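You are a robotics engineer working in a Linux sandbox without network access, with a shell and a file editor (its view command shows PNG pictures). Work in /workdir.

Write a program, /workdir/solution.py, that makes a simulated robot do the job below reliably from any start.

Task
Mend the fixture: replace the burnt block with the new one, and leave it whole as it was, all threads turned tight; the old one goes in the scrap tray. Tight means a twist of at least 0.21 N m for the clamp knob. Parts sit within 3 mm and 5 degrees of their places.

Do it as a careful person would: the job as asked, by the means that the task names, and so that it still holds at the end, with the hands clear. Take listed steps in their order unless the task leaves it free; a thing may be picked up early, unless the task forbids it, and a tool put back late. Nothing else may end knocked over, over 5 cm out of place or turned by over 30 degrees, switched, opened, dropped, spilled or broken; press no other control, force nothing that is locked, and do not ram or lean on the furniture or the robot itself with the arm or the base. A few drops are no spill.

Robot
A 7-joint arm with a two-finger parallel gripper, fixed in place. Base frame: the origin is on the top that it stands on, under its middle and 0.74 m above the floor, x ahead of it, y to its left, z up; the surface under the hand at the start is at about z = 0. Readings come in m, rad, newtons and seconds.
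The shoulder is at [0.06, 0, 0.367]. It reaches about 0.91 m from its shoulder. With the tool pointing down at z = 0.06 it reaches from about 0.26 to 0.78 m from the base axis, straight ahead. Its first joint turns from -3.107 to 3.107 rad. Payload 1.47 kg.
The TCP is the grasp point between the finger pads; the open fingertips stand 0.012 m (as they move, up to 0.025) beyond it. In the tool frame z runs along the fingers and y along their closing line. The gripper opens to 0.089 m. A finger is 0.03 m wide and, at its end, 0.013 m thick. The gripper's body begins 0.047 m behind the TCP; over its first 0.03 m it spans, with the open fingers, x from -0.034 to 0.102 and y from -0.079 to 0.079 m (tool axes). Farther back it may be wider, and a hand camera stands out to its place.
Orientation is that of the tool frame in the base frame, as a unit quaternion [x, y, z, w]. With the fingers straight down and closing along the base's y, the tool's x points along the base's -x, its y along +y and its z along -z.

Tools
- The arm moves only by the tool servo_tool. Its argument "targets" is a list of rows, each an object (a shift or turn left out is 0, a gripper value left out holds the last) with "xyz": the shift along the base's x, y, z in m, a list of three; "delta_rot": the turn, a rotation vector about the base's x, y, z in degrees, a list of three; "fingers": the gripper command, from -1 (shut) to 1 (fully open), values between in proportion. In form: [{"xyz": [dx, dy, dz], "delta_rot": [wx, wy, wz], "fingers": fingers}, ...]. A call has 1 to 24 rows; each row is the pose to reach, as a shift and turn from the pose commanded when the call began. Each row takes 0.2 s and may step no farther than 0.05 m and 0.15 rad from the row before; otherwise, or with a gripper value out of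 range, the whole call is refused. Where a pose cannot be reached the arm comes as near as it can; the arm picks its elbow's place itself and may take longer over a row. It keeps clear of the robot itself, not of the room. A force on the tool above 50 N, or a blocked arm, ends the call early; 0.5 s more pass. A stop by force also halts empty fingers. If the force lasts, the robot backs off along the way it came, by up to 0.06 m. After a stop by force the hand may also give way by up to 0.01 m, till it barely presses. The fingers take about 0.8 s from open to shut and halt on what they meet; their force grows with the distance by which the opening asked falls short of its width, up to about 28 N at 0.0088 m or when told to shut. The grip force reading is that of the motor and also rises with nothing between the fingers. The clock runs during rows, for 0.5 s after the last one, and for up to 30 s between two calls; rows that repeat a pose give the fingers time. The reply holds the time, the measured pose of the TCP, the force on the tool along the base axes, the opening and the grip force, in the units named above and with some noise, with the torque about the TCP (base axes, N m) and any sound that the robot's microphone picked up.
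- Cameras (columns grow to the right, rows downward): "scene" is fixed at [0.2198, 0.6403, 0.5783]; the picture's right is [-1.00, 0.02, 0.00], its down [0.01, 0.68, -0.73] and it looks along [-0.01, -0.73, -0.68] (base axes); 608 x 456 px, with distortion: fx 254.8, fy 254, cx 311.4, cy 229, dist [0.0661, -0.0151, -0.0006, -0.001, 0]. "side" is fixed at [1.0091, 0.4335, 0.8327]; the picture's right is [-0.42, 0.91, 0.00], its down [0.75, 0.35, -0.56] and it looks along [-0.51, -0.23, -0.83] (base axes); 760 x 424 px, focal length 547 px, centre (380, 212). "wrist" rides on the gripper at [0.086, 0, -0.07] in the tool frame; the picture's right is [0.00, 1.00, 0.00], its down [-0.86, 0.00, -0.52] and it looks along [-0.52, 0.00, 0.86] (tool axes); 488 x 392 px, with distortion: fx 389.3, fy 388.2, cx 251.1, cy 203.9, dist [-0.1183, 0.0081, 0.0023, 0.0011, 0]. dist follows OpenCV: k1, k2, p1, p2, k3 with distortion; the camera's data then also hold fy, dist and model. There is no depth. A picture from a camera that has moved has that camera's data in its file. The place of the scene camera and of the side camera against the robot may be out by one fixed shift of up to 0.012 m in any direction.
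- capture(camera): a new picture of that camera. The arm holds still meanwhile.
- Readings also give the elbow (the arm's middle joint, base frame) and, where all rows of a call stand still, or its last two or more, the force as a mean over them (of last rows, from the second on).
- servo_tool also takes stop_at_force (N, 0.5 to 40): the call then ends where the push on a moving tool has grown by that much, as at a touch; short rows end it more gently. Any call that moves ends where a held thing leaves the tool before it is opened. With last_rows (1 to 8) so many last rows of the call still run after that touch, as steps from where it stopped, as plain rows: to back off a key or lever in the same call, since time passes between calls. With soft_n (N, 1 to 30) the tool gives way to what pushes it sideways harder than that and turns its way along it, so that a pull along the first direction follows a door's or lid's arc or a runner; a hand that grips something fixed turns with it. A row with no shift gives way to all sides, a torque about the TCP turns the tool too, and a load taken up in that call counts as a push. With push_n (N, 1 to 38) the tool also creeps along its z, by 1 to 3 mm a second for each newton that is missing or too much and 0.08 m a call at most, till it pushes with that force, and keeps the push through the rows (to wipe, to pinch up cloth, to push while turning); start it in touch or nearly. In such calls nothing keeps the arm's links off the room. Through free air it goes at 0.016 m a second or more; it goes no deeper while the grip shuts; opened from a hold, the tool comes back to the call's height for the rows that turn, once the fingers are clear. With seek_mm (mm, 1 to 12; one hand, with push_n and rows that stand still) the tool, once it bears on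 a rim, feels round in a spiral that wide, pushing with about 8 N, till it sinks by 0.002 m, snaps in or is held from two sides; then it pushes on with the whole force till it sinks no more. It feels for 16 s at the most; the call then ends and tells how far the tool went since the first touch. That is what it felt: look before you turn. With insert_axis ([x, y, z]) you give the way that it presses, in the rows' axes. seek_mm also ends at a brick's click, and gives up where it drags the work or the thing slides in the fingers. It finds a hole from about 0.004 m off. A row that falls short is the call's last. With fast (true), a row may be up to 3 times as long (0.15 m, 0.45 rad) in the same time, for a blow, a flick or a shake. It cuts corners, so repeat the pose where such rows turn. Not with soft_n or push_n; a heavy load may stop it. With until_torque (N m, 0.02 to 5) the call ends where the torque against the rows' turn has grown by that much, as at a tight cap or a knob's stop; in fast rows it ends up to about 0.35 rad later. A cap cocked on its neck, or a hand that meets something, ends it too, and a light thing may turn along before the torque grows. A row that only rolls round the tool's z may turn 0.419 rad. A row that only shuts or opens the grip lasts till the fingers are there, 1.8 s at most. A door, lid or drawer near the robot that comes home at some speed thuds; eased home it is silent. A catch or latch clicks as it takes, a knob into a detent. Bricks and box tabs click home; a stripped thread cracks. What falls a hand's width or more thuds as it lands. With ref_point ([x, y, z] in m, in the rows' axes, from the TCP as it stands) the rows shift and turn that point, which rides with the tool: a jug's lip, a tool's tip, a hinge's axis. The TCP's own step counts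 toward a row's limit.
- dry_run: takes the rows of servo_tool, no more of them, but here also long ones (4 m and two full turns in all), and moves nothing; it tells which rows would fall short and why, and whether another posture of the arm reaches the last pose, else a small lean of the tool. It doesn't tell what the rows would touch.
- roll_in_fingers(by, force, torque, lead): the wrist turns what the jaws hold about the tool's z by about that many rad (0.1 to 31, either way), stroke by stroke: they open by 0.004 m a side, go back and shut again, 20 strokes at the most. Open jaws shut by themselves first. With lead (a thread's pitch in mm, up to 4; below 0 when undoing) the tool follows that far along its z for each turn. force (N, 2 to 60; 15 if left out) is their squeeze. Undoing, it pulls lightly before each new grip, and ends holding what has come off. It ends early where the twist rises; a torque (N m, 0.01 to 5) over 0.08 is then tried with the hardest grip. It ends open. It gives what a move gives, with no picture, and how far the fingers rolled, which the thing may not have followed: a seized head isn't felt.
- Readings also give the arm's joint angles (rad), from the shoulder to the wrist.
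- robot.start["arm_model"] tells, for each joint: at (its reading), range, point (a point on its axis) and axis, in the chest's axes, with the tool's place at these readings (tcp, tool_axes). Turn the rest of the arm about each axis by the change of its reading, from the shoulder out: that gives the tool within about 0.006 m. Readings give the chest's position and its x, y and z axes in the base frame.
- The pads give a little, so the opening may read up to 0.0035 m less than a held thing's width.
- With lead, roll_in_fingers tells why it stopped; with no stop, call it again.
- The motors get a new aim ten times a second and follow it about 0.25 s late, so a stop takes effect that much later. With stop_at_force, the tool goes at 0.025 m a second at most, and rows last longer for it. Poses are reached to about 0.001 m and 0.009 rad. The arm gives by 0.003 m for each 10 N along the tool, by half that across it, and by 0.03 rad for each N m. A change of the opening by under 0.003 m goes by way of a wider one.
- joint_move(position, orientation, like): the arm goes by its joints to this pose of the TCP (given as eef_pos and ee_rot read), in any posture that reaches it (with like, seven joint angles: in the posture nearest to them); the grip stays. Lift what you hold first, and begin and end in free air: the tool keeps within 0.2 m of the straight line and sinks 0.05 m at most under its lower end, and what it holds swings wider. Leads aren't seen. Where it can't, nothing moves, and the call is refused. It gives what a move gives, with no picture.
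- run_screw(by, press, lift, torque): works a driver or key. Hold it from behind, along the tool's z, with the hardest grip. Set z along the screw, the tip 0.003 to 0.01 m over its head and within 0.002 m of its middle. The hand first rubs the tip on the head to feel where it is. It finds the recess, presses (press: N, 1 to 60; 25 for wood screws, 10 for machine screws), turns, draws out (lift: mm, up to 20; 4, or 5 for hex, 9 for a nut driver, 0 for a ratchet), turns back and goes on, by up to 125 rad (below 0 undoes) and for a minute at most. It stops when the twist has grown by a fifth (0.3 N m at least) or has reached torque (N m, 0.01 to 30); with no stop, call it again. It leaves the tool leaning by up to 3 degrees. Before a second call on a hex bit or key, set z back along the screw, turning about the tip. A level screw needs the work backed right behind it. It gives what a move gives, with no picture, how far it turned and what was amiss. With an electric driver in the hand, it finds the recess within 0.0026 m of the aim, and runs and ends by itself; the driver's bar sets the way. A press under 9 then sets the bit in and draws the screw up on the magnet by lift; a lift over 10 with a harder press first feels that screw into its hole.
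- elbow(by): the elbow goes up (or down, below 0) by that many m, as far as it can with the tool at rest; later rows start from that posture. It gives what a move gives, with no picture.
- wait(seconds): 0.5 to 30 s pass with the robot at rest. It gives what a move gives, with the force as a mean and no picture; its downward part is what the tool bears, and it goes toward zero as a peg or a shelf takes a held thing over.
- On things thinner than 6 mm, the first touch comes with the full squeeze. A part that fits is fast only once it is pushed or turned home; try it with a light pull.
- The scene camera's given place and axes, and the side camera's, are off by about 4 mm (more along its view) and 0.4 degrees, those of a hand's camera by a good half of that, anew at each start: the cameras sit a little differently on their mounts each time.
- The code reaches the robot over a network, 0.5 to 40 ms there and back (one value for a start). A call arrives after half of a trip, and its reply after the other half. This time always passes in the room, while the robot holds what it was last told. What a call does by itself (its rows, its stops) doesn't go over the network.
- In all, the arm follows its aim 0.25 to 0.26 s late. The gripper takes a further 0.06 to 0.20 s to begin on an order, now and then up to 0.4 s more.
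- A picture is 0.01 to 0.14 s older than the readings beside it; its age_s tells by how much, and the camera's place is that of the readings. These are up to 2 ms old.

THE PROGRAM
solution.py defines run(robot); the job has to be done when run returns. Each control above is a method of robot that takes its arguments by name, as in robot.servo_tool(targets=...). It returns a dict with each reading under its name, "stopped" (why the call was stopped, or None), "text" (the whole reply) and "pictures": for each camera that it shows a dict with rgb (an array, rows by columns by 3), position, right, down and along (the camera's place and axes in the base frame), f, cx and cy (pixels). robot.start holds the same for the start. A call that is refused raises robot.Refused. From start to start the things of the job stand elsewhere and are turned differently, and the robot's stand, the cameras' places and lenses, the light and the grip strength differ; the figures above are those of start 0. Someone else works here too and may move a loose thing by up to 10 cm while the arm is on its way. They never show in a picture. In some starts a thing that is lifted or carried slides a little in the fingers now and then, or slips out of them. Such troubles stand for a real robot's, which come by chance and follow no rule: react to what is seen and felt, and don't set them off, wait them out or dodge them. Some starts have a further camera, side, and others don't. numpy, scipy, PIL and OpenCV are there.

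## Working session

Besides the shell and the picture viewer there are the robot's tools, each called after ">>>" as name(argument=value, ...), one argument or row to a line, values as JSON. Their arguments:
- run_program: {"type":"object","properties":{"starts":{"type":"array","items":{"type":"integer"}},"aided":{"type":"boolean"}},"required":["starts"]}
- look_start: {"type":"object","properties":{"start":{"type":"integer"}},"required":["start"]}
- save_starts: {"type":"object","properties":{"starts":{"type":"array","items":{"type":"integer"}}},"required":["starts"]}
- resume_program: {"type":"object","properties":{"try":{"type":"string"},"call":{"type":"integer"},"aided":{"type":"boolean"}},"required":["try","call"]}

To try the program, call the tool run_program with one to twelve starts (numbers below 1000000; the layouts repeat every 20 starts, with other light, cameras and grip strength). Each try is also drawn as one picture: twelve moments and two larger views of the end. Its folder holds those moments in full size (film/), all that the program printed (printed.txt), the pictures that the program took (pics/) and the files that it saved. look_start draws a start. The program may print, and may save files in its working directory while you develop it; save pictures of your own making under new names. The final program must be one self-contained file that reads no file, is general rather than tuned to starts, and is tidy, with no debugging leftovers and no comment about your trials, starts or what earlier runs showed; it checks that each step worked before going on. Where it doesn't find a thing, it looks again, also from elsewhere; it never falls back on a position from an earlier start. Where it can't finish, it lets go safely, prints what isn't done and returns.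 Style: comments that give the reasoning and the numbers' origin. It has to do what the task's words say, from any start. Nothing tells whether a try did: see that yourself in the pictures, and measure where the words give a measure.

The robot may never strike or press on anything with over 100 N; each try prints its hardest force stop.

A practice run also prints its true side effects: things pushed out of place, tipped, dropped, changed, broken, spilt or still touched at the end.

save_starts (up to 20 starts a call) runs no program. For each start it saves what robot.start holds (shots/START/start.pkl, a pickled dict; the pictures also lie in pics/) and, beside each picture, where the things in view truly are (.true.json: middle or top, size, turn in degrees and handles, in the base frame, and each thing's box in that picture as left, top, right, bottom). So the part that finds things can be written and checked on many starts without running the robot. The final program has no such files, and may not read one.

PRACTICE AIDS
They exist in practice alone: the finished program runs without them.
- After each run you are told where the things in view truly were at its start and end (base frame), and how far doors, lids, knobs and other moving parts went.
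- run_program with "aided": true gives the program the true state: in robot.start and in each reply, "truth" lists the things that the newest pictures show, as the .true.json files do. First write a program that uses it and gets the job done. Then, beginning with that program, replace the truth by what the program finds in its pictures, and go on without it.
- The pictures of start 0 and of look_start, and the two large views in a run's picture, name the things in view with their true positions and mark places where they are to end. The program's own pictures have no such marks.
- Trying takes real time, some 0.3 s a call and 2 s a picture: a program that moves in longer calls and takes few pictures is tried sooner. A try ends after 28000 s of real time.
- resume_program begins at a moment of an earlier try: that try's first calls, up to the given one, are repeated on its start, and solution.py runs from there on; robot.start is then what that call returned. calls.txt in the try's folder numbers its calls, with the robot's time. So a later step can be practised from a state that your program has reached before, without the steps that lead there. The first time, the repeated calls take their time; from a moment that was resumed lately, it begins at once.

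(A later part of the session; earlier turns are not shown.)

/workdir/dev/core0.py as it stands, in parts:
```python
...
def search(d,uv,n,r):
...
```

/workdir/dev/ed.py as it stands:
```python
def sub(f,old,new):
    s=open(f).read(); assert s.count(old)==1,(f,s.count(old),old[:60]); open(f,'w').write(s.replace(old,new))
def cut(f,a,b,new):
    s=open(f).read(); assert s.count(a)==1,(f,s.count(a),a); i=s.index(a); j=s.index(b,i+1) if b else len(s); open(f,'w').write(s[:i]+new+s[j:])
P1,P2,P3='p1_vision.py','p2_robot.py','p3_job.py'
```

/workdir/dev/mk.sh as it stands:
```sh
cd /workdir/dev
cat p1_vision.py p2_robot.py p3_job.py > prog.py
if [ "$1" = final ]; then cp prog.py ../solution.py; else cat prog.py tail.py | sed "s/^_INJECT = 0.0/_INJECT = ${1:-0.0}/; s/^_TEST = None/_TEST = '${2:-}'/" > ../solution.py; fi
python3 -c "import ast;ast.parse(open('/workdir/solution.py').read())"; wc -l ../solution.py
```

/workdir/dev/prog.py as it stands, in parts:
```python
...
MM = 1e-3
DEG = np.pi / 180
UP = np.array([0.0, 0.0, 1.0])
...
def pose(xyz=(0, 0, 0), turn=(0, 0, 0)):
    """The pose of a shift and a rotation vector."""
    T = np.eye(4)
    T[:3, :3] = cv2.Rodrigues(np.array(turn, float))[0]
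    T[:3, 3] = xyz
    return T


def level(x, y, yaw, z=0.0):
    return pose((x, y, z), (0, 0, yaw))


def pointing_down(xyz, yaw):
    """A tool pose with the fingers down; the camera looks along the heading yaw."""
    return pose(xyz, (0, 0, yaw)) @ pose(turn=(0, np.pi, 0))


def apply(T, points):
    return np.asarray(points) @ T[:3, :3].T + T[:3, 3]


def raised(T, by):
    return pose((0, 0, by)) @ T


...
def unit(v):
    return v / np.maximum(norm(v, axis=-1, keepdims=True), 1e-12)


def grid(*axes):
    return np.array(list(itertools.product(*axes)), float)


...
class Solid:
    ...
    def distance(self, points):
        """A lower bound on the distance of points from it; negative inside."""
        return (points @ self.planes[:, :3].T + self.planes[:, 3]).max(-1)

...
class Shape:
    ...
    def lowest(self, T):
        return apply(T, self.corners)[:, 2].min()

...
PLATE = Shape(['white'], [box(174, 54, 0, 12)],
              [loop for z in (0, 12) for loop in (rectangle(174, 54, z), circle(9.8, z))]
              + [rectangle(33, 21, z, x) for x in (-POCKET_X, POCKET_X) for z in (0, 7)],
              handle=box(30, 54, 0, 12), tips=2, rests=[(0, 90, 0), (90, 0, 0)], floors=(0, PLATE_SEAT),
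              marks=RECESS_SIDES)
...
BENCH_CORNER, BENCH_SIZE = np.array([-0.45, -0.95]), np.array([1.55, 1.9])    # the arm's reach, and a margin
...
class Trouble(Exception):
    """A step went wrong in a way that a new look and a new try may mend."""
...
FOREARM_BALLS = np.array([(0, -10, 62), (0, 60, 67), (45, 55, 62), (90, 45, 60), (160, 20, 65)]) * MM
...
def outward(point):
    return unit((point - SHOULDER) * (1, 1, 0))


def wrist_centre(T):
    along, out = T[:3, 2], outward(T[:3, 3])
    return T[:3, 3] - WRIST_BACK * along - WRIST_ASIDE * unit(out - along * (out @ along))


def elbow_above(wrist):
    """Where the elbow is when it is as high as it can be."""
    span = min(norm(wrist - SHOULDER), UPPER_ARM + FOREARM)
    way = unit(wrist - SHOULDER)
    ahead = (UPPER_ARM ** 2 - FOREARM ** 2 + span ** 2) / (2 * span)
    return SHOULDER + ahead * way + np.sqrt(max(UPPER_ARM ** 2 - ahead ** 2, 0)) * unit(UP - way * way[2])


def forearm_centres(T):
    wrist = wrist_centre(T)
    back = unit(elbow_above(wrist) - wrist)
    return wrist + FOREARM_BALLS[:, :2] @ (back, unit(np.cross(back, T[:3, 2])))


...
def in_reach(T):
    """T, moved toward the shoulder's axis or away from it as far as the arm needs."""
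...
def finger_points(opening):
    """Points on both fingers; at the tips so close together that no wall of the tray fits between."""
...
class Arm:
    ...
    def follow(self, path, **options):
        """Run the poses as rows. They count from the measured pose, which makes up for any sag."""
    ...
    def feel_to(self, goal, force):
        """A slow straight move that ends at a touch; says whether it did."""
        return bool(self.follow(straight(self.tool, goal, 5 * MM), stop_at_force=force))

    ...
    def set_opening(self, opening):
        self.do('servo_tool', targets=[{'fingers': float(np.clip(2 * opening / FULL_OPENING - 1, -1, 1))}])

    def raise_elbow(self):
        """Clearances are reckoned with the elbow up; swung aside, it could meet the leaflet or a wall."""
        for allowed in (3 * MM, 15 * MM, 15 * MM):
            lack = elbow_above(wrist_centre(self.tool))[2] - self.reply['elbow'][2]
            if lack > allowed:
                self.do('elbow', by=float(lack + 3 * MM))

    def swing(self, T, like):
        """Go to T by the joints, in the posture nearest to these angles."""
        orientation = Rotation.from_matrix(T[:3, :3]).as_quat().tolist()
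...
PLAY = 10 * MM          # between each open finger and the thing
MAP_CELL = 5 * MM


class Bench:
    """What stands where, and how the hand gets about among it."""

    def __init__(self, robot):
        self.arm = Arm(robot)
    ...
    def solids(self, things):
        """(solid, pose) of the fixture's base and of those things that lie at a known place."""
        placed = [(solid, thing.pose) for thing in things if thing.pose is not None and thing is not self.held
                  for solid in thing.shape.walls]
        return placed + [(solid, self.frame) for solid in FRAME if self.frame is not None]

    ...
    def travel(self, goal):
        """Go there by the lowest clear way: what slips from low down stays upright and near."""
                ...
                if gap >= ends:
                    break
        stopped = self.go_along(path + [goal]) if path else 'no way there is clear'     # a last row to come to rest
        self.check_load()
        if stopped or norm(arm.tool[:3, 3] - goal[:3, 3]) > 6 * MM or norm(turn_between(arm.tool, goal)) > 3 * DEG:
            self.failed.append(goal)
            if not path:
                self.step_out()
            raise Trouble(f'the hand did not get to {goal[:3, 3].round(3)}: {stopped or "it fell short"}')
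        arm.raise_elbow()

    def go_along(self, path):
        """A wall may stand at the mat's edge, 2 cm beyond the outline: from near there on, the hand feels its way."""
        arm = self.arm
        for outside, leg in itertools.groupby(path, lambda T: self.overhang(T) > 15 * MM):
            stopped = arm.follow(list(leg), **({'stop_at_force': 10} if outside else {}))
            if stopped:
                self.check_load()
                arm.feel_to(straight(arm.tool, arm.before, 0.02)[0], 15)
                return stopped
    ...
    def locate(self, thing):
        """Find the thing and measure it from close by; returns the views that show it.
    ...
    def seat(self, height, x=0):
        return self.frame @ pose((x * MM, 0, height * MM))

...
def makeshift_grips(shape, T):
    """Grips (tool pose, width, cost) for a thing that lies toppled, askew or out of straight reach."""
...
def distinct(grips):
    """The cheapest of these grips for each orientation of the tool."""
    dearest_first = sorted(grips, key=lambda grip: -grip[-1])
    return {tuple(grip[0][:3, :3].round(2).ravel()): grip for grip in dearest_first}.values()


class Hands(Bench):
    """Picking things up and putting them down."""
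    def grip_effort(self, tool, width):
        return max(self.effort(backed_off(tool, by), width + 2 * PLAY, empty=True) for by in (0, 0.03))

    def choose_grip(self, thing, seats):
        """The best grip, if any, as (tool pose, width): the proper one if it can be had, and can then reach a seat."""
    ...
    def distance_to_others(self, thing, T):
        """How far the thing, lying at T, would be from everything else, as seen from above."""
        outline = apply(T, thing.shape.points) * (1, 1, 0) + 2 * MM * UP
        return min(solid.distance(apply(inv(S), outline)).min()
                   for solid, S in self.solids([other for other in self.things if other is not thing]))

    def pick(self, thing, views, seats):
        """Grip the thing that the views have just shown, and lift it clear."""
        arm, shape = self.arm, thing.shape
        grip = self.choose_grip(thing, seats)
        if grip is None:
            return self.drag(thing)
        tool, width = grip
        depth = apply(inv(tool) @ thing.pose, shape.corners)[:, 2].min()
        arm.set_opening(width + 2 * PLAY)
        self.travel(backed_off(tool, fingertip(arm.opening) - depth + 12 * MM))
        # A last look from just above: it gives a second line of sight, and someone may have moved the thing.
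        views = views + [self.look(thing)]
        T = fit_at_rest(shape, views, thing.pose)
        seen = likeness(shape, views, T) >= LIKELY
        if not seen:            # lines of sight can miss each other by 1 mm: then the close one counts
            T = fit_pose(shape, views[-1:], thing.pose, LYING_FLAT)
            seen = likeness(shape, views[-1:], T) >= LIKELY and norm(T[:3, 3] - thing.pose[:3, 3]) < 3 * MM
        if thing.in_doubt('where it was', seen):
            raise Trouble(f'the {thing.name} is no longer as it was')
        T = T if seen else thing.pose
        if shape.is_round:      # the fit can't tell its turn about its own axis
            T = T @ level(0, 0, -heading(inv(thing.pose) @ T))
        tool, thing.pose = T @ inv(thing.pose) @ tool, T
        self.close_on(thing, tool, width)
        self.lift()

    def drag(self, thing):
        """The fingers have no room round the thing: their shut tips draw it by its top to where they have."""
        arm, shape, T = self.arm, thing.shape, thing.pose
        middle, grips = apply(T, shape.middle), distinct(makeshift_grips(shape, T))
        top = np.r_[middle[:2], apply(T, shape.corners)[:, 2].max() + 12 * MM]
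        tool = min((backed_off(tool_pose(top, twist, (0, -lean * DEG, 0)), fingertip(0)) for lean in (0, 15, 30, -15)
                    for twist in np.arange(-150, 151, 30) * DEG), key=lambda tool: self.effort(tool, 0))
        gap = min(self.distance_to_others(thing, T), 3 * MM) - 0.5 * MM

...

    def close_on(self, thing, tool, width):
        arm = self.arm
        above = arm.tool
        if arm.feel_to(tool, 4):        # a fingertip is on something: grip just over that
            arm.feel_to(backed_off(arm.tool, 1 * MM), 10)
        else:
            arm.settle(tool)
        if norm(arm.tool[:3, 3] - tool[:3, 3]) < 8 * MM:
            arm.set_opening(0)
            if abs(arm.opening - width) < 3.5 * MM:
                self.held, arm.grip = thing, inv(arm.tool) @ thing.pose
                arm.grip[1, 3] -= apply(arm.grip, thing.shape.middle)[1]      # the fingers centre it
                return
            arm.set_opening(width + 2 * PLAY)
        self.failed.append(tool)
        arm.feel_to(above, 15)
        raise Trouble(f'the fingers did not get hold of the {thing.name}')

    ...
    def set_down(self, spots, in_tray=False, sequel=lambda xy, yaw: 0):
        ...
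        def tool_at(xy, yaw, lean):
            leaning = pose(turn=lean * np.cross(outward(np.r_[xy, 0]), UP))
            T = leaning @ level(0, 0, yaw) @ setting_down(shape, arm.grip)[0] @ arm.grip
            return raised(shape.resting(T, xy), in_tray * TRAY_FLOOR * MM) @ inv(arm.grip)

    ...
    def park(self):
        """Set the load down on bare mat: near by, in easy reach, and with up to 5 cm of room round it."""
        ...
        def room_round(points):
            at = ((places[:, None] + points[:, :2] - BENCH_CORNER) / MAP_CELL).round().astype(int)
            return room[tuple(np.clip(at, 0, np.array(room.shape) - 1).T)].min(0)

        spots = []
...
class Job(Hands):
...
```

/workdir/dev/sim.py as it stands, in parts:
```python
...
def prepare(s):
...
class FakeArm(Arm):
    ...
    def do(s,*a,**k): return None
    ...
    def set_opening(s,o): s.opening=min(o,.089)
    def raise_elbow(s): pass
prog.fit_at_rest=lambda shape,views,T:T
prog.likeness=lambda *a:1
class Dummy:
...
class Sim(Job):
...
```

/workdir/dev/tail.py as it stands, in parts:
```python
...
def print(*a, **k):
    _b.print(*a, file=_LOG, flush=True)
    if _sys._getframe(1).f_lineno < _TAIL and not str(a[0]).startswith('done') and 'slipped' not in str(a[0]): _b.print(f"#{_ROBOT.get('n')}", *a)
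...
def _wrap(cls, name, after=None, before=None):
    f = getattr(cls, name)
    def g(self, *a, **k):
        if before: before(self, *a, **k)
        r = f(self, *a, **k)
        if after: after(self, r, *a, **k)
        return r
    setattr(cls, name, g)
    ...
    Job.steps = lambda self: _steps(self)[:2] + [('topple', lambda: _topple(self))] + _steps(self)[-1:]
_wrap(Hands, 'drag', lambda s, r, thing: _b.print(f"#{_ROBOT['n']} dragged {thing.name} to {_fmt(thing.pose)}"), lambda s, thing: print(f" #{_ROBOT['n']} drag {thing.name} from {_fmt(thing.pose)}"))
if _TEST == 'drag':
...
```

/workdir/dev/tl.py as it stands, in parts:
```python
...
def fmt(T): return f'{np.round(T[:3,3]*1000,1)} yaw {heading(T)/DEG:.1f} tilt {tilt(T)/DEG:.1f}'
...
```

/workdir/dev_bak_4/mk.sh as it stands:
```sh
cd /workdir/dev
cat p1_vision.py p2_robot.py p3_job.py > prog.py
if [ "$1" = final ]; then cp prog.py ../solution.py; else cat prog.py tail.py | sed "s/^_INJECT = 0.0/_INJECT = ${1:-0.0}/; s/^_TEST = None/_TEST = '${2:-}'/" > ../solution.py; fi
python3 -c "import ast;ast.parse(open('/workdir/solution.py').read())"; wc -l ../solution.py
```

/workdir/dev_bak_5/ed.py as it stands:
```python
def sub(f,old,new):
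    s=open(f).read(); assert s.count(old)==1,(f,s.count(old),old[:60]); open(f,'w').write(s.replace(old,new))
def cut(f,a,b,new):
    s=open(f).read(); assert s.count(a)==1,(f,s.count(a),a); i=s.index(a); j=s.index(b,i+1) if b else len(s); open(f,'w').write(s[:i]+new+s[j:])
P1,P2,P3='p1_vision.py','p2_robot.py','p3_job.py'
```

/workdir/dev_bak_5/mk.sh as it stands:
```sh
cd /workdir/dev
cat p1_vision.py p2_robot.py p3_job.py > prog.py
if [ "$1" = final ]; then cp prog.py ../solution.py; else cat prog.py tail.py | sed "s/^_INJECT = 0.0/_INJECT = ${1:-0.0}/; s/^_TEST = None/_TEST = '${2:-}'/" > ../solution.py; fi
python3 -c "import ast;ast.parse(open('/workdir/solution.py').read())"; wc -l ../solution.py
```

>>> resume_program(
  try="043_start246",
  call=250,
  aided=true,
)

```text
start 246: the program ran to its end; ended at 1382 s after 210 calls; force stops 0; side effects: none; picture: runs/046_start246/film.png
truly, at the start (base frame, m): block middle [0.522, 0.2, 0.026], turned -180.0 degrees; block middle [0.74, -0.007, 0.01], turned -166.0 degrees; guide plate middle [0.47, 0.2, 0.036], turned -180.0 degrees; clamp knob middle [0.47, 0.2, 0.057], turned -180.0 degrees; burnt block middle [0.418, 0.2, 0.026], turned -180.0 degrees; scrap top [0.279, 0.227, 0.004], turned -177.0 degrees; fixture leaflet middle [0.442, -0.022, 0.133], turned 176.0 degrees
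truly, at the end (base frame, m): block middle [0.522, 0.2, 0.026], turned -180.0 degrees; block middle [0.427, 0.209, 0.031], turned -159.0 degrees; guide plate middle [0.57, 0.311, 0.006], turned 134.0 degrees; clamp knob middle [0.442, 0.326, 0.016], turned 19.0 degrees; burnt block middle [0.297, 0.242, 0.014], turned -138.0 degrees; scrap top [0.279, 0.227, 0.004], turned -177.0 degrees; exchange stand middle [0.732, 0.228, 0.005], turned 176.0 degrees
#38 the guide plate did not go in; trying again
#47 the guide plate did not go in; trying again
#61 the guide plate did not go in; trying again
#69 the guide plate did not go in; trying again
#76 the guide plate did not go in; trying again
#90 the guide plate did not go in; trying again
#97 the guide plate did not go in; trying again
#104 the guide plate did not go in; trying again
#115 the guide plate did not go in; trying again
#125 the guide plate did not go in; trying again
#134 the guide plate did not go in; trying again
#146 the guide plate did not go in; trying again
#158 the guide plate did not go in; trying again
#195 the guide plate did not go in; trying again
#202 the guide plate did not go in; trying again
#202 Stopped: it kept going wrong. Not done: put the plate on.
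cpu 53 calls 210
```

>>> resume_program(
  try="043_start257",
  call=263,
  aided=true,
)

```text
start 257: the program ran to its end; ended at 1116 s after 65 calls; force stops 0; side effects: none; picture: runs/047_start257/film.png
truly, at the start (base frame, m): block middle [0.25, -0.572, 0.026], turned 90.0 degrees; block middle [0.197, -0.681, 0.01], turned 81.0 degrees; guide plate middle [0.25, -0.52, 0.036], turned 90.0 degrees; clamp knob middle [0.25, -0.52, 0.057], turned 90.0 degrees; burnt block middle [0.25, -0.468, 0.026], turned 90.0 degrees; scrap top [0.292, -0.233, 0.004], turned 95.0 degrees; fixture leaflet middle [-0.058, -0.556, 0.133], turned 73.0 degrees; scrap tray middle [0.292, -0.233, 0.014], turned 95.0 degrees
truly, at the end (base frame, m): block middle [0.25, -0.572, 0.026], turned 90.0 degrees; block middle [0.25, -0.468, 0.026], turned 90.0 degrees; guide plate middle [0.251, -0.519, 0.036], turned 90.0 degrees; clamp knob middle [0.352, -0.528, 0.014], turned 81.0 degrees; burnt block middle [0.278, -0.246, 0.014], turned 93.0 degrees; scrap top [0.292, -0.233, 0.004], turned 95.0 degrees; fixture leaflet middle [-0.058, -0.556, 0.133], turned 73.0 degrees; exchange stand middle [0.266, -0.775, 0.005], turned 85.0 degrees
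#64 Stopped: 'Job' object has no attribute 'torque'. Not done: .
cpu 14 calls 65
```

```bash
cd /workdir/dev; python3 - <<'EOF'
import glob,re
n=0
for f in sorted(glob.glob('../runs/0[34]*/log.txt')):
    L=open(f).read().split('\n')
    for i,l in enumerate(L):
        if ' lack ' in l: n+=1
        if 'leant' in l: print('LEANT',f[8:22],l[l.index('|',l.index('grasp_force')):][:90])
        if ' lack ' in l and all(' elbow ' in x for x in L[i+1:i+4]):
            print(f[8:22],l[3:110],re.search(r"'by': (0\.\d{3})",L[i+3])[1])
print(n)
EOF
cat >> tail.py <<'EOF'
if _TEST == 'edge':
    def _edge(self):
        global setting_down
        plate = self.plate; _choose = Hands.choose_grip; _down = setting_down
        def only(keep):
            def choose(self, thing, seats):
                o = [o for o in makeshift_grips(PLATE, thing.pose) if keep(o)]
                o = min(o, key=lambda o: o[2] + self.grip_effort(*o[:2])); print('  forced', o[1:], self.grip_effort(*o[:2])); return o[:2]
            return choose
        def lean(o): return np.arcsin(o[0][2, 0])
        for w in (0.054, 0.012):
            views = self.locate(plate)
            Hands.choose_grip = only(lambda o: abs(abs(lean(o)) - 55 * DEG) < 2 * DEG and abs(o[1] - w) < .001)
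            self.pick(plate, views, ())
            setting_down = lambda shape, grip, s=0: (pointing_down((0, 0, 0), 0) @ pose(turn=(0, -35 * DEG, 0)), 1)
            self.park(); setting_down = _down
        Hands.choose_grip = _choose
    _steps = Job.steps
    Job.steps = lambda self: _steps(self)[:3] + [('edge', lambda: _edge(self))] + _steps(self)[-2:-1]
Job.torque = 0
EOF
bash mk.sh 0.0 edge
```

```text
038_start205/l #85 at [0.0853, -0.2265, 0.1834] [-0.911, -0.773, -0.71, 3.023, -0.641, 0.866, 1.415] lack 0.028 0.031
038_start205/l #115 at [0.0907, -0.2279, 0.1838] [-0.922, -0.749, -0.667, 3.021, -0.599, 0.843, 1.037] lack 0.024 0.027
039_start205/l #83 at [0.0859, -0.2233, 0.183] [-0.904, -0.792, -0.714, 3.03, -0.656, 0.881, 1.431] lack 0.025 0.035
040_start217/l #74 at [0.3718, -0.4292, 0.0517] [-0.508, 1.028, -0.026, 2.105, 1.03, -0.935, 0.003] lack 0.031 0.034
041_start222/l #185 at [0.3812, 0.1636, 0.0529] [1.958, 1.199, -0.569, 2.765, 0.74, -0.623, 1.216] lack 0.057 0.059
041_start225/l #195 at [0.2985, -0.4512, 0.0455] [-0.569, 1.026, -0.192, 2.316, 0.651, -0.988, 0.298] lack 0.016 0.019
043_start222/l #190 at [0.612, 0.1491, 0.0445] [1.161, 1.206, -0.614, 2.143, 0.634, -0.579, 0.658] lack 0.052 0.034
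043_start222/l #313 at [0.0161, 0.3395, 0.0474] [1.442, 1.138, -0.414, 2.042, -1.773, -1.325, -0.099] lack 0.084 0.074
043_start222/l #322 at [0.0056, 0.3325, 0.1145] [2.388, 0.557, -0.86, 2.232, -2.421, -0.658, 1.869] lack 0.058 0.050
043_start222/l #337 at [0.0065, 0.3313, 0.1151] [2.36, 0.534, -0.826, 2.236, -2.454, -0.639, 1.899] lack 0.055 0.051
043_start222/l #345 at [0.0071, 0.3307, 0.115] [2.354, 0.532, -0.822, 2.239, -2.454, -0.639, 1.895] lack 0.053 0.044
043_start222/l #351 at [0.0, 0.339, 0.0649] [2.435, 0.771, -0.925, 2.25, -2.065, -0.681, 2.883] lack 0.08 0.067
043_start222/l #364 at [0.5207, 0.248, 0.1007] [1.068, 1.449, -1.365, 1.328, -1.728, -1.401, 2.904] lack 0.201 0.146
044_start241/l #272 at [0.1332, 0.4549, 0.0701] [2.154, 1.141, -0.641, 2.583, 0.017, -1.293, 0.74] lack 0.047 0.049
LEANT 044_start241/l | the forearm leant on something, up to 51 N | hardest press of base, trunk or arm so far:
3696
2028 ../solution.py
```

>>> run_program(
  starts=[260,272,279],
  aided=true,
)

```text
start 260: the program ran to its end; ended at 370 s after 111 calls; force stops 0; side effects: none; picture: runs/048_start260/film.png
truly, at the start (base frame, m): block middle [0.572, 0.15, 0.026], turned -180.0 degrees; block middle [0.756, 0.249, 0.01], turned -113.0 degrees; guide plate middle [0.52, 0.15, 0.036], turned -180.0 degrees; clamp knob middle [0.52, 0.15, 0.057], turned -180.0 degrees; burnt block middle [0.468, 0.15, 0.026], turned -180.0 degrees; scrap top [0.251, 0.218, 0.004], turned -174.0 degrees; scrap tray middle [0.251, 0.218, 0.014], turned -174.0 degrees; fixture leaflet middle [0.517, -0.14, 0.133], turned 171.0 degrees
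truly, at the end (base frame, m): block middle [0.572, 0.15, 0.026], turned -180.0 degrees; block middle [0.756, 0.249, 0.01], turned -113.0 degrees; guide plate middle [0.526, 0.025, 0.087], turned -180.0 degrees; clamp knob middle [0.525, 0.28, 0.015], turned 167.0 degrees; burnt block middle [0.468, 0.15, 0.026], turned -180.0 degrees; scrap top [0.251, 0.218, 0.004], turned -174.0 degrees; fixture leaflet middle [0.517, -0.14, 0.133], turned 171.0 degrees; exchange stand middle [0.738, 0.086, 0.005], turned -160.0 degrees
#110 Stopped: the hand did not get to [ 0.526 -0.063  0.149]: stopped in row 4: the force on the tool changed by as much as was asked; the commanded pose now lies on the row's line, as far along as the tool got. Not done: edge, put the plate on.
cpu 45 calls 111

start 272: the program ran to its end; ended at 316 s after 96 calls; force stops 0; side effects: none; picture: runs/048_start272/film.png
truly, at the start (base frame, m): block middle [0.409, 0.126, 0.026], turned 45.0 degrees; block middle [0.384, 0.238, 0.01], turned -157.0 degrees; guide plate middle [0.445, 0.163, 0.036], turned 45.0 degrees; clamp knob middle [0.445, 0.163, 0.057], turned 45.0 degrees; burnt block middle [0.482, 0.199, 0.026], turned 45.0 degrees; scrap top [0.652, 0.392, 0.004], turned 47.0 degrees; fixture leaflet middle [0.325, 0.441, 0.133], turned 48.0 degrees; exchange stand middle [0.227, 0.135, 0.005], turned 47.0 degrees; scrap tray middle [0.652, 0.392, 0.014], turned 47.0 degrees
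truly, at the end (base frame, m): block middle [0.409, 0.126, 0.026], turned 45.0 degrees; block middle [0.384, 0.238, 0.01], turned -157.0 degrees; guide plate middle [0.404, -0.035, 0.006], turned 30.0 degrees; clamp knob middle [0.54, 0.085, 0.015], turned -1.0 degrees; burnt block middle [0.482, 0.2, 0.026], turned 45.0 degrees; scrap top [0.652, 0.392, 0.004], turned 47.0 degrees
#94 Stopped: the fingers did not get hold of the guide plate. Not done: edge, put the plate on.
cpu 17 calls 96

start 279: the program ran to its end; ended at 527 s after 186 calls; force stops 0; side effects: none; picture: runs/048_start279/film.png
truly, at the start (base frame, m): block middle [0.378, 0.1, 0.026], turned 0.0 degrees; block middle [0.197, 0.269, 0.01], turned 161.0 degrees; guide plate middle [0.43, 0.1, 0.036], turned 0.0 degrees; clamp knob middle [0.43, 0.1, 0.057], turned 0.0 degrees; burnt block middle [0.482, 0.1, 0.026], turned 0.0 degrees; scrap top [0.712, 0.132, 0.004], turned -16.0 degrees; fixture leaflet middle [0.485, 0.362, 0.133], turned -8.0 degrees; exchange stand middle [0.213, 0.115, 0.005], turned -2.0 degrees
truly, at the end (base frame, m): block middle [0.378, 0.1, 0.026], turned 0.0 degrees; block middle [0.197, 0.269, 0.01], turned 161.0 degrees; guide plate middle [0.43, 0.1, 0.036], turned 180.0 degrees; clamp knob middle [0.42, -0.021, 0.015], turned -42.0 degrees; burnt block middle [0.482, 0.099, 0.026], turned 0.0 degrees; scrap top [0.712, 0.132, 0.004], turned -16.0 degrees; fixture leaflet middle [0.485, 0.362, 0.133], turned -8.0 degrees; exchange stand middle [0.213, 0.115, 0.005], turned -2.0 degrees
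#185 The fixture is mended; the knob took 0.00 N m.
cpu 101 calls 186
```

```bash
cd /workdir/dev; for s in 279 272; do grep "recognise2 guide\|close_on guide\|let_go guide\|grip guide\|trying\|passed its limit" ../runs/048_start$s/log.txt | cut -c1-160 | sed -n '3,$p'; echo; done; tail -12 ../runs/048_start260/log.txt | cut -c1-220;  tail -6 ../runs/048_start272/log.txt | cut -c1-220; grep -A1 "survey: frame" ../runs/048_start260/log.txt | tail -1
```

```text
 #89 let_go guide plate [587.1, -19.6, -0.3] yaw 0.5 tilt 0.3
 #98 close_on guide plate [585.2, -19.4, -0.0] yaw 0.5 tilt 0.0 ERR [-0.8, 0.6, -0.0] dyaw 0.5 truetilt 0 lean [  3. -55.   0.] twist -0.05 w 0.054
 #104 grip guide plate True [-16.9   0.2  22.6] pitch 55.3 ERR [-0.3, 0.4, -0.8] dyaw -73.4 truetilt 90
 #106 let_go guide plate [518.8, -25.4, 86.0] yaw -155.0 tilt 90.4
 #112 recognise2 guide plate 0.68 [517.9, -25.1, 87.0] yaw -177.2 tilt 90.0 ERR [-0.1, -0.1, -0.0] dyaw 2.8 truetilt 90
 #117 close_on guide plate [517.9, -25.1, 87.0] yaw -152.7 tilt 90.0 ERR [-0.1, -0.1, -0.0] dyaw 27.3 truetilt 90 lean [55.  4. -0.] twist -1.65 w 0.012
 #125 grip guide plate False [ 0.6 -6.  12.3] pitch 165.0 ERR [-0.4, -0.3, -0.3] dyaw 0.1 truetilt 90
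 #127 let_go guide plate [550.7, 6.3, 27.0] yaw -179.8 tilt 90.4
 #134 recognise2 guide plate 0.62 [550.6, 6.8, 27.0] yaw -179.7 tilt 90.0 ERR [-0.4, -0.2, -0.0] dyaw 0.3 truetilt 90
 #137 close_on guide plate [550.5, 6.9, 27.0] yaw -179.7 tilt 90.0 ERR [-0.5, -0.1, -0.0] dyaw 0.3 truetilt 90 lean [-0. -0.  0.] twist -0.00 w 0.012
 #144 grip guide plate False [-0.1 -6.  24.9] pitch 113.1 ERR [-0.3, 0.0, 0.0] dyaw -0.3 truetilt 65
 #146 let_go guide plate [549.0, 4.3, 24.6] yaw -179.9 tilt 65.1
 #157 close_on guide plate [549.7, 23.8, -0.0] yaw 180.0 tilt 0.0 ERR [0.7, 0.8, -0.0] dyaw -0.0 truetilt 0 lean [ 0.  0. -0.] twist 0.05 w 0.054
 #167 grip guide plate True [ 0.5  0.3 25. ] pitch 0.2 ERR [1.1, -0.0, -1.5] dyaw 0.0 truetilt 0
 #181 let_go guide plate [430.6, 99.5, 29.2] yaw 179.9 tilt 0.4

 #77 let_go guide plate [404.2, -34.8, 0.5] yaw 30.1 tilt 0.3
 #91 close_on guide plate [403.4, -35.0, -0.0] yaw 30.1 tilt 0.0 ERR [-0.6, 0.0, -0.0] dyaw 0.1 truetilt 0 lean [ 34. -43.   0.] twist -0.66 w 0.054

   #100 t=318.2 servo_tool {} [0.5479, 0.0258, 0.1073] j7 0.02 force: [0.1, -0.2, -0.1] | mean force: [0.27, -0.03, 0.02] | wrist_torque: [0.01, -0.01, 0.01] | width: 0.0736 | grasp_force: 0.0
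   #102 at [0.5282, 0.0257, 0.2164] [0.084, 0.148, -0.028, 2.203, 0.003, 0.792, 0.021] lack -0.0
      like 0.82 edges 0.82 colour 0.92
 #103 recognise1 guide plate 0.82 [519.0, 25.7, 85.0] yaw 157.3 tilt 90.0 ERR [-1.0, 0.8, -2.0] dyaw -22.7 truetilt 90
   #104 at [0.5261, 0.0223, 0.2151] [0.188, 0.145, -0.143, 2.213, 0.031, 0.784, 1.541] lack 0.002
      like 0.66 edges 0.66 colour 0.97
 #105 recognise1 guide plate 0.66 [519.9, 24.7, 87.0] yaw 78.6 tilt 90.0 ERR [-0.1, -0.3, -0.0] dyaw 78.6 truetilt 90
 #105 recognise2 guide plate 0.65 [519.8, 25.7, 87.0] yaw 153.0 tilt 90.0 ERR [-0.2, 0.7, -0.0] dyaw -27.0 truetilt 90
  forced (np.float64(0.012), np.float64(9.2)) inf
   #106 t=357.8 servo_tool {} [0.5262, 0.0224, 0.2152] j7 1.54 force: [-0.6, 0.3, 0.3] | mean force: [-0.15, -0.2, -0.16] | wrist_torque: [-0.05, 0.0, 0.0] | width: 0.0317 | grasp_force: 0.0
   #109 t=367.5 servo_tool {'stop_at_force': 10} [0.5286, -0.0648, 0.1941] j7 -2.47 force: [-0.4, 1.5, 2.3] | wrist_torque: [-0.4, 0.02, -0.08] | width: 0.0317 | grasp_force: 0.1 | the wrist leant on something, up to 11 
Stopped: the hand did not get to [ 0.526 -0.063  0.149]: stopped in row 4: the force on the tool changed by as much as was asked; the commanded pose now lies on the row's line, as far along as the tool got. Not done: edg
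   #89 t=305.2 elbow {'by': 0.020032918658855033} [0.3335, -0.0759, 0.0709] j7 -0.69 force: [-0.2, 0.2, -0.4] | wrist_torque: [0.0, -0.02, 0.02] | width: 0.0737 | grasp_force: 0.0
   #90 t=306.0 elbow {'by': 0.01990736736900822} [0.3335, -0.0759, 0.0709] j7 -0.69 force: [0.4, 0.9, -0.5] | wrist_torque: [-0.02, 0.01, -0.02] | width: 0.0737 | grasp_force: 0.0
      like 1.00 edges 1.00 colour 0.84
 #91 close_on guide plate [403.4, -35.0, -0.0] yaw 30.1 tilt 0.0 ERR [-0.6, 0.0, -0.0] dyaw 0.1 truetilt 0 lean [ 34. -43.   0.] twist -0.66 w 0.054
   #92 t=309.6 servo_tool {'stop_at_force': 4} [0.3499, -0.0667, 0.0581] j7 0.01 force: [-0.3, 0.4, 0.9] | wrist_torque: [0.01, 0.01, 0.03] | width: 0.0737 | grasp_force: 0.0 | stopped in row 7: the arm was blocked (arm 
Stopped: the fingers did not get hold of the guide plate. Not done: edge, put the plate on.
  leaflet [515.7, -141.3, 0.0] yaw 171.5 tilt 0.0 
```

```bash
cd /workdir/dev; cat arm.py | head -30; cat > /tmp/e.py <<'EOF'
from ed import *
sub(P2,'''def forearm_centres(T):
    wrist = wrist_centre(T)
    back = unit(elbow_above(wrist) - wrist)
''','''def forearm_centres(T, elbow=None):
    wrist = wrist_centre(T)
    back = unit((elbow_above(wrist) if elbow is None else elbow) - wrist)
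''')
sub(P2,'''        """Clearances are reckoned with the elbow up; swung aside, it could meet the leaflet or a wall."""
        for allowed in (3 * MM, 15 * MM, 15 * MM):
            lack = elbow_above(wrist_centre(self.tool))[2] - self.reply['elbow'][2]
            if lack > allowed:
                self.do('elbow', by=float(lack + 3 * MM))
''','''        """Clearances are reckoned with the elbow up; swung aside, it could meet the leaflet or a wall."""
        for allowed in (3 * MM, 15 * MM, 15 * MM):
            if self.elbow_droop() > allowed:
                self.do('elbow', by=float(self.elbow_droop() + 3 * MM))

    def elbow_droop(self):
        return elbow_above(wrist_centre(self.tool))[2] - self.reply['elbow'][2]
''')
sub(P2,'''            raise Trouble(f'the hand did not get to {goal[:3, 3].round(3)}: {stopped or "it fell short"}')
        arm.raise_elbow()
''','''            raise Trouble(f'the hand did not get to {goal[:3, 3].round(3)}: {stopped or "it fell short"}')
        arm.raise_elbow()
        if arm.elbow_droop() > 25 * MM and self.forearm_room() < 30 * MM:
            self.failed += [goal] * 3
            raise Trouble('the elbow will not go up, and the forearm has too little room')

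    def forearm_room(self):
        centres = forearm_centres(self.arm.tool, self.arm.reply['elbow'])
        return min(((solid.distance(apply(inv(T), centres)) - FOREARM_BALLS[:, 2]).min()
                    for solid, T in self.solids(self.things)), default=np.inf)
''')
sub('sim.py',"    def raise_elbow(s): pass\n","    def raise_elbow(s): pass\n    def elbow_droop(s): return 0\n")
EOF
PYTHONPATH=. python3 /tmp/e.py; bash mk.sh 0.0 drag
```

```text
from core0 import *
import pickle
am=pickle.load(open('../shots/0/start.pkl','rb'))['arm_model']
ims=[]
for n,yaw,p in((180,180,[0.4997,0.1012,0.1511]),(270,270,[0.4996,0.0997,0.1501])):
  for c in 'st':
    d=list(pickle.load(open(f'../runs/007_start0/{c}{n}.pkl','rb'))['pictures'].values())[0]
    T=np.linalg.inv(campose(d))@pose(p,(0,0,np.radians(yaw)))@pose(rv=(0,np.pi,0))
    u0=pix(d,app(T,np.array([0,0,-.12]))); S=3 if c=='s' else 2; h=300//S; o=(u0-h).astype(int)
    im=np.array(Image.fromarray(d['rgb']).crop((o[0],o[1],o[0]+2*h,o[1]+2*h)).resize((600,600),Image.BICUBIC))
    for x in np.arange(-.1,.121,.02):
        for z in np.arange(-.26,.03,.02):
            u=(pix(d,app(T,np.array([x,0,z])))-o)*S; cv2.circle(im,(int(u[0]),int(u[1])),2,(255,0,0) if abs(x)>1e-3 and abs(z)>1e-3 else (255,255,0),-1)
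    ims.append(im)
Image.fromarray(np.hstack([ims[0],ims[3]])).save('/tmp/a.png')
2038 ../solution.py
```

>>> run_program(
  starts=[261,266,274],
  aided=true,
)

```text
start 261: the program ran to its end; ended at 755 s after 275 calls; force stops 0; side effects: none; picture: runs/049_start261/film.png
truly, at the start (base frame, m): block middle [0.25, 0.428, 0.026], turned 90.0 degrees; block middle [0.278, 0.273, 0.013], turned 7.0 degrees; guide plate middle [0.25, 0.48, 0.036], turned 90.0 degrees; clamp knob middle [0.25, 0.48, 0.057], turned 90.0 degrees; burnt block middle [0.25, 0.532, 0.026], turned 90.0 degrees; scrap top [0.24, 0.752, 0.004], turned 103.0 degrees; exchange stand middle [0.339, 0.253, 0.005], turned 90.0 degrees
truly, at the end (base frame, m): block middle [0.25, 0.428, 0.026], turned 90.0 degrees; block middle [0.25, 0.532, 0.026], turned 90.0 degrees; guide plate middle [0.25, 0.479, 0.036], turned 89.0 degrees; clamp knob middle [0.25, 0.48, 0.057], turned -2.0 degrees; burnt block middle [0.24, 0.753, 0.014], turned 105.0 degrees; scrap top [0.24, 0.752, 0.004], turned 103.0 degrees; fixture leaflet middle [-0.019, 0.557, 0.133], turned 99.0 degrees; exchange stand middle [0.339, 0.253, 0.005], turned 90.0 degrees
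#124 dragged new block to [244.3, 308.6, 2.5] yaw 6.7 tilt 8.4
#158 dragged guide plate to [150.5, 546.3, 0.0] yaw 89.9 tilt 0.0
#194 dragged knob to [361.3, 440.5, 0.0] yaw -13.2 tilt 0.0
#274 The fixture is mended; the knob took 0.37 N m.
cpu 105 calls 275

start 266: the program ran to its end; ended at 812 s after 318 calls; force stops 0; side effects: none; picture: runs/049_start266/film.png
truly, at the start (base frame, m): block middle [0.522, 0.2, 0.026], turned -180.0 degrees; block middle [0.74, -0.007, 0.01], turned -166.0 degrees; guide plate middle [0.47, 0.2, 0.036], turned -180.0 degrees; clamp knob middle [0.47, 0.2, 0.057], turned -180.0 degrees; burnt block middle [0.418, 0.2, 0.026], turned -180.0 degrees; scrap top [0.279, 0.227, 0.004], turned -177.0 degrees; scrap tray middle [0.279, 0.227, 0.014], turned -177.0 degrees
truly, at the end (base frame, m): block middle [0.522, 0.2, 0.026], turned 180.0 degrees; block middle [0.418, 0.2, 0.026], turned 180.0 degrees; guide plate middle [0.47, 0.2, 0.036], turned 179.0 degrees; clamp knob middle [0.47, 0.2, 0.057], turned 67.0 degrees; burnt block middle [0.278, 0.225, 0.014], turned -177.0 degrees; scrap top [0.279, 0.227, 0.004], turned -177.0 degrees; fixture leaflet middle [0.442, -0.022, 0.133], turned 176.0 degrees; scrap tray middle [0.279, 0.227, 0.014], turned -177.0 degrees
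#124 the fingers have no room at the new block; trying again
#140 the new block has turned in the fingers; trying again
#184 dragged guide plate to [623.5, 309.8, -0.0] yaw 0.1 tilt 0.0
#219 dragged knob to [502.9, 310.8, -0.0] yaw -30.6 tilt 0.0
#317 The fixture is mended; the knob took 0.39 N m.
cpu 113 calls 318

start 274: the program ran to its end; ended at 798 s after 302 calls; force stops 0; side effects: none; picture: runs/049_start274/film.png
truly, at the start (base frame, m): block middle [0.25, -0.572, 0.026], turned 90.0 degrees; block middle [0.259, -0.728, 0.01], turned 26.0 degrees; guide plate middle [0.25, -0.52, 0.036], turned 90.0 degrees; clamp knob middle [0.25, -0.52, 0.057], turned 90.0 degrees; burnt block middle [0.25, -0.468, 0.026], turned 90.0 degrees; scrap top [0.274, -0.263, 0.004], turned 74.0 degrees; scrap tray middle [0.274, -0.263, 0.014], turned 74.0 degrees
truly, at the end (base frame, m): block middle [0.249, -0.572, 0.026], turned 90.0 degrees; block middle [0.25, -0.468, 0.026], turned -91.0 degrees; guide plate middle [0.25, -0.519, 0.036], turned 89.0 degrees; clamp knob middle [0.25, -0.52, 0.057], turned -7.0 degrees; burnt block middle [0.274, -0.263, 0.014], turned 74.0 degrees; scrap top [0.274, -0.263, 0.004], turned 74.0 degrees; exchange stand middle [0.138, -0.636, 0.005], turned 82.0 degrees; fixture leaflet middle [-0.076, -0.503, 0.133], turned 79.0 degrees; scrap tray middle [0.274, -0.263, 0.014], turned 74.0 degrees
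#115 dragged new block to [245.5, -679.1, -0.0] yaw 25.8 tilt 0.0
#172 dragged guide plate to [362.5, -507.3, -0.0] yaw 89.7 tilt 0.0
#211 dragged knob to [139.7, -487.9, 0.0] yaw -148.3 tilt 0.0
#301 The fixture is mended; the knob took 0.37 N m.
cpu 98 calls 302
```

```bash
cd /workdir/dev; for s in 261 266 274; do awk '/ drag /{p=1;print;next} p&&/push_n/{print substr($0,1,125)} p&&/recognise/{print;p=0}' ../runs/049_start$s/log.txt | cut -c1-135 | grep -v push_n; done; awk '/ drag /{p=1;next} p&&/push_n/{print} p&&/recognise/{p=0}' ../runs/049_start261/log.txt | cut -c1-250 | head -4
```

```text
 #118 drag new block from [279.6, 273.2, 2.5] yaw 6.7 tilt 8.4
 #127 recognise1 new block 0.95 [275.7, 276.8, -0.0] yaw 3.8 tilt 0.0 ERR [-0.3, -0.2, -0.0] dyaw -0.2 truetilt 0
 #152 drag guide plate from [150.5, 521.3, 0.0] yaw 89.9 tilt 0.0
 #161 recognise1 guide plate 0.91 [150.5, 521.1, 0.0] yaw 89.9 tilt 0.0 ERR [0.5, 0.1, 0.0] dyaw -0.1 truetilt 0
 #188 drag knob from [361.3, 415.5, 0.0] yaw -13.2 tilt 0.0
 #197 recognise1 knob 0.95 [360.4, 414.6, 0.0] yaw 7.3 tilt 0.0 ERR [-0.6, -0.4, 0.0] dyaw -21.7 truetilt 0
 #124 drag new block from [739.9, -7.3, 0.0] yaw 14.2 tilt 0.0
 #126 recognise1 new block 0.59 [740.0, -7.3, -0.0] yaw 13.7 tilt 0.0 ERR [0.0, -0.3, -0.0] dyaw -0.3 truetilt 0
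 #178 drag guide plate from [598.5, 309.8, -0.0] yaw 0.1 tilt 0.0
 #187 recognise1 guide plate 0.91 [598.3, 309.6, -0.0] yaw 0.1 tilt 0.0 ERR [-0.7, -0.4, -0.0] dyaw 0.1 truetilt 0
 #213 drag knob from [481.2, 323.3, -0.0] yaw -30.6 tilt 0.0
 #222 recognise1 knob 0.02 [509.0, 306.2, 8.4] yaw -27.0 tilt 0.0 ERR [28.0, -16.8, 8.4] dyaw -11.0 truetilt 0
 #108 drag new block from [258.5, -727.4, -0.0] yaw 25.8 tilt 0.0
 #119 recognise1 new block 1.00 [258.9, -730.1, -0.0] yaw 25.5 tilt 0.0 ERR [-1.1, -0.1, -0.0] dyaw -0.5 truetilt 0
 #165 drag guide plate from [375.0, -485.7, -0.0] yaw 89.7 tilt 0.0
 #175 recognise1 guide plate 0.99 [375.2, -485.9, -0.0] yaw 89.7 tilt 0.0 ERR [0.2, 0.1, -0.0] dyaw -0.3 truetilt 0
 #205 drag knob from [118.1, -500.4, 0.0] yaw -148.3 tilt 0.0
 #214 recognise1 knob 1.00 [117.7, -500.0, 0.0] yaw -168.1 tilt 0.0 ERR [-0.3, 0.0, 0.0] dyaw -17.1 truetilt 0
   #122 t=370.1 servo_tool {'push_n': 8} [0.2787, 0.2737, 0.0492] j7 0.93 force: [-0.8, -1.2, 5.5] | mean force: [-1.43, -1.46, 7.4] | wrist_torque: [-0.07, -0.05, 0.01] | width: 0.0001 | grasp_force: 22.1
   #123 t=372.4 servo_tool {'push_n': 8} [0.2423, 0.3089, 0.0373] j7 1.05 force: [-0.3, -0.2, 0.3] | wrist_torque: [-0.01, 0.0, 0.01] | width: 0.0001 | grasp_force: 22.8
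   #156 t=426.0 servo_tool {'push_n': 8} [0.1508, 0.5217, 0.0363] j7 0.12 force: [0.3, -4.2, 7.5] | mean force: [-0.44, -3.64, 7.69] | wrist_torque: [-0.09, 0.07, 0.03] | width: 0.0 | grasp_force: 22.1
   #157 t=427.6 servo_tool {'push_n': 8} [0.1509, 0.5461, 0.0361] j7 0.12 force: [-0.4, -5.5, 8.6] | wrist_torque: [-0.17, 0.03, 0.01] | width: 0.0 | grasp_force: 22.3
```

```bash
cd /workdir/dev; cat > /tmp/e.py <<'EOF'
from ed import *
cut(P3,'    def drag(self, thing):','    def close_on(self, thing, tool, width):','''    def pushes(self, thing):
        """Ways to slide a thing with the shut fingers flat on one of its sides: (tool pose, run-up, shift)."""
        shape, T = thing.shape, thing.pose
        middle = apply(T, shape.middle)
        side = T[:3, np.abs(T[2, :2]).argmin()]         # the more level one of its x and y axes
        yaws = np.arctan2(side[1], side[0]) + np.arange(4) * np.pi / 2
        for yaw in yaws:
            ahead = level(0, 0, yaw)[:3, 0]
            tools = [leaning_out(middle, lean * DEG) @ pointing_down((0, 0, 0), turn)
                     for lean in (0, 15, 30, -15) for turn in yaws]
            for k, tool in enumerate(tools):
                tips = apply(tool, finger_points(0))
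                tips = tips[tips[:, 2] < tips[:, 2].min() + 20 * MM]
                back = ((middle - apply(T, shape.corners)) @ ahead).max() + ((tips - tips.mean(0)) @ ahead).max()
                place = middle - tips.mean(0) - (back + 5 * MM) * ahead
                tools[k] = pose((*place[:2], shape.lowest(T) + 3 * MM - tips[:, 2].min())) @ tool
            tool = min(tools, key=lambda tool: self.effort(tool, 0))
            if self.effort(tool, 0) < np.inf:           # the pads' friction allows 30 degrees off square
                for aslant, length in grid((0, -10, 10, -20, 20), (25, 50, 80, 110, 140)):
                    yield tool, 5 * MM * ahead, level(0, 0, yaw + aslant * DEG)[:3, 0] * length * MM

    def push_clear(self, thing):
        """The fingers have no room round the thing: slide it over bare mat to where they have."""
        arm, shape, T = self.arm, thing.shape, thing.pose
        grips, pushes = distinct(makeshift_grips(shape, T)), list(self.pushes(thing))
        gap = min(self.distance_to_others(thing, T), 3 * MM) - 1 * MM

        def effort(tool, _, shift):
            way = [pose(share * shift) for share in np.linspace(0, 1, 8)]
            if any(self.distance_to_others(thing, S @ T) < gap or self.effort(S @ tool, 0) == np.inf for S in way):
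                return np.inf
            S = way[-1]
            bare = self.free[map_index(apply(S @ T, shape.points)[:, :2])].mean()
            return (min((cost + self.grip_effort(S @ grip, width) for grip, width, cost in grips), default=0)
                    + 15 * norm(shift) - 50 * min(self.distance_to_others(thing, S @ T), 0.04) - 10 * bare)

        thing.pose = None           # it is no obstacle to itself
        efforts = [effort(*push) for push in pushes]
        thing.pose = T
        if min(efforts, default=np.inf) == np.inf:
            raise Trouble(f'the fingers have no room at the {thing.name}')
        tool, run_up, shift = pushes[np.argmin(efforts)]
        arm.set_opening(0)
        self.travel(in_reach(raised(tool, 45 * MM)))
        if arm.feel_to(tool, 4) or arm.feel_to(pose(run_up + shift) @ tool, 10):
            self.failed.append(tool)
        thing.pose = pose((arm.tool - tool)[:3, 3] * (1, 1, 0) - run_up) @ T
        arm.feel_to(in_reach(pose(45 * MM * UP - run_up) @ arm.tool), 15)

''')
sub(P3,"return self.drag(thing)","return self.push_clear(thing)")
sub(P3,'''            leaning = pose(turn=lean * np.cross(outward(np.r_[xy, 0]), UP))
            T = leaning @ level(0, 0, yaw) @ setting_down''','''            T = leaning_out(np.r_[xy, 0], lean) @ level(0, 0, yaw) @ setting_down''')
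sub(P3,'''            at = ((places[:, None] + points[:, :2] - BENCH_CORNER) / MAP_CELL).round().astype(int)
            return room[tuple(np.clip(at, 0, np.array(room.shape) - 1).T)].min(0)
''','''            return room[map_index(places[:, None] + points[:, :2])].min(1)
''')
sub(P2,'''def wrist_centre(T):''','''def leaning_out(point, angle):
    """The turn that swings the fingers, at that point, away from the robot."""
    return pose(turn=angle * np.cross(outward(point), UP))


def wrist_centre(T):''')
sub(P2,'''MAP_CELL = 5 * MM
''','''MAP_CELL = 5 * MM


def map_index(xy):
    cells = np.clip(((xy - BENCH_CORNER) / MAP_CELL).round(), 0, (BENCH_SIZE / MAP_CELL).astype(int) - 1)
    return tuple(np.moveaxis(cells.astype(int), -1, 0))
''')
s=open('tail.py').read().replace("_wrap(Hands, 'drag'","_wrap(Hands, 'push_clear'"); open('tail.py','w').write(s)
EOF
PYTHONPATH=. python3 /tmp/e.py; bash mk.sh 0.0 drag; awk 'length>120' prog.py; sed -n 60,100p sim.py; cat > t24.py <<'EOF'
from sim import *
for s,xy,yaw in ((1,(.159,.4345),92),(6,(.550,.094),-4)):
    j=Sim(s,prepare(s)); j.knob.pose=j.seat(0,300); j.plate.pose=level(*xy,yaw*DEG)@PLATE.upended
    t=time.time(); print(j.choose_grip(j.plate,()) is None, len(list(j.pushes(j.plate))))
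    j.arm.feel_to=lambda g,f,a=j.arm:a.follow([g])
    j.push_clear(j.plate); print(fmt(j.plate.pose),j.choose_grip(j.plate,()) is not None,round(time.time()-t,1))
EOF
OMP_NUM_THREADS=1 python3 t24.py
```

```text
2063 ../solution.py
        except Trouble as t: s.log.append('noview')
        return []
    def measure_grip(s,v): return True
    def close_on(s,thing,tool,width):
        s.arm.follow([tool]); s.arm.opening=width; s.held,s.arm.grip=thing,inv(tool)@thing.pose
        s.log.append(f'pick{width*1000:.0f}/{norm(lean_and_twist(tool)[0])/DEG:.0f}')
    def let_go(s):
        t=s.held; Job.let_go(s)
        if t.shape.lowest(t.pose)<10*MM:
            T=t.pose if t is s.knob and tilt(t.pose)>30*DEG else levelled(t.shape,t.pose)
            t.pose=raised(T,-t.shape.lowest(T)); t.pose=pose((*s.rng.normal(0,.7*MM,2),0))@t.pose
            s.log.append(f'down{np.round(t.pose[:2,3]*1000).astype(int).tolist()}t{tilt(t.pose)/DEG:.0f}')
        else: t.pose=raised(t.pose,3*MM); s.log.append('seat')
    def unscrew(s):
        s.arm.follow([tool_pose(np.r_[s.frame[:2,3],.054+proper_grip(KNOB)[2,3]],0)]); s.arm.opening=.032
        s.held,s.arm.grip=s.knob,inv(proper_grip(KNOB)); s.lift()
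    def disturb(s,t,mode):
        rng=s.rng; base=t.pose[:2,3]
        if mode=='drop': base=base+(s.frame[:2,3]-base)*rng.random()
        for _ in range(300):
            a=rng.uniform(0,6.283); xy=base+rng.uniform(.02,.1)*np.array([np.cos(a),np.sin(a)])
            rest=np.eye(4) if mode=='move' or t is s.plate else t.shape.rests[rng.integers(len(t.shape.rests))]
            T=t.shape.resting(level(0,0,heading(t.pose)+rng.uniform(-1,1)*(.5 if mode=='move' or t is s.plate else 3.14))@rest,xy)
            P=apply(T,t.shape.points)
            if s.distance_to_others(t,T)>1*MM and s.outline.distance(P).max()<-.01 and STAND[0].distance(P).min()>.005 and s.tray.shape.solids[0].distance(apply(inv(s.tray.pose),P)).min()>0 and .15<radius(T[:3,3])<.72:
                t.pose=T; s.log.append(f'{mode}{np.round(xy*1000).astype(int).tolist()}t{tilt(T)/DEG:.0f}d{s.distance_to_others(t,T)*1000:.0f}'); return
def one(job,mode):
    out=[]
    for name,thing,step in (('knob off',None,lambda:job.put_aside(job.knob)),('plate off',None,lambda:job.put_aside(job.plate)),
        ('scrap',job.burnt if mode=='drop' else None,lambda:job.bring(job.burnt,lambda T:norm(T[:2,3]-job.tray.pose[:2,3])<.05,job.scrap)),
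        ('new',job.new,lambda:job.put_in_pocket(job.new,job.pocket)),('plate',job.plate,job.put_plate_on),('knob',job.knob,job.put_knob_on)):
        job.log=[]; prog.print=lambda *a:job.log.append('!'+a[0][:34])
        if thing: job.disturb(thing,mode)
        try: step(); ok=True
        except Stuck: ok=False
        out.append((name,ok,job.log))
        if not ok: break
    return out
LAY=layouts()
def go(a):
    s,mode,seeds=a; prep=prepare(s); res=[]
True 75
[153.8 459.   12. ] yaw 92.0 tilt 180.0 True 4.6
True 75
[684.6 132.6  12. ] yaw -4.0 tilt 180.0 True 3.7
```

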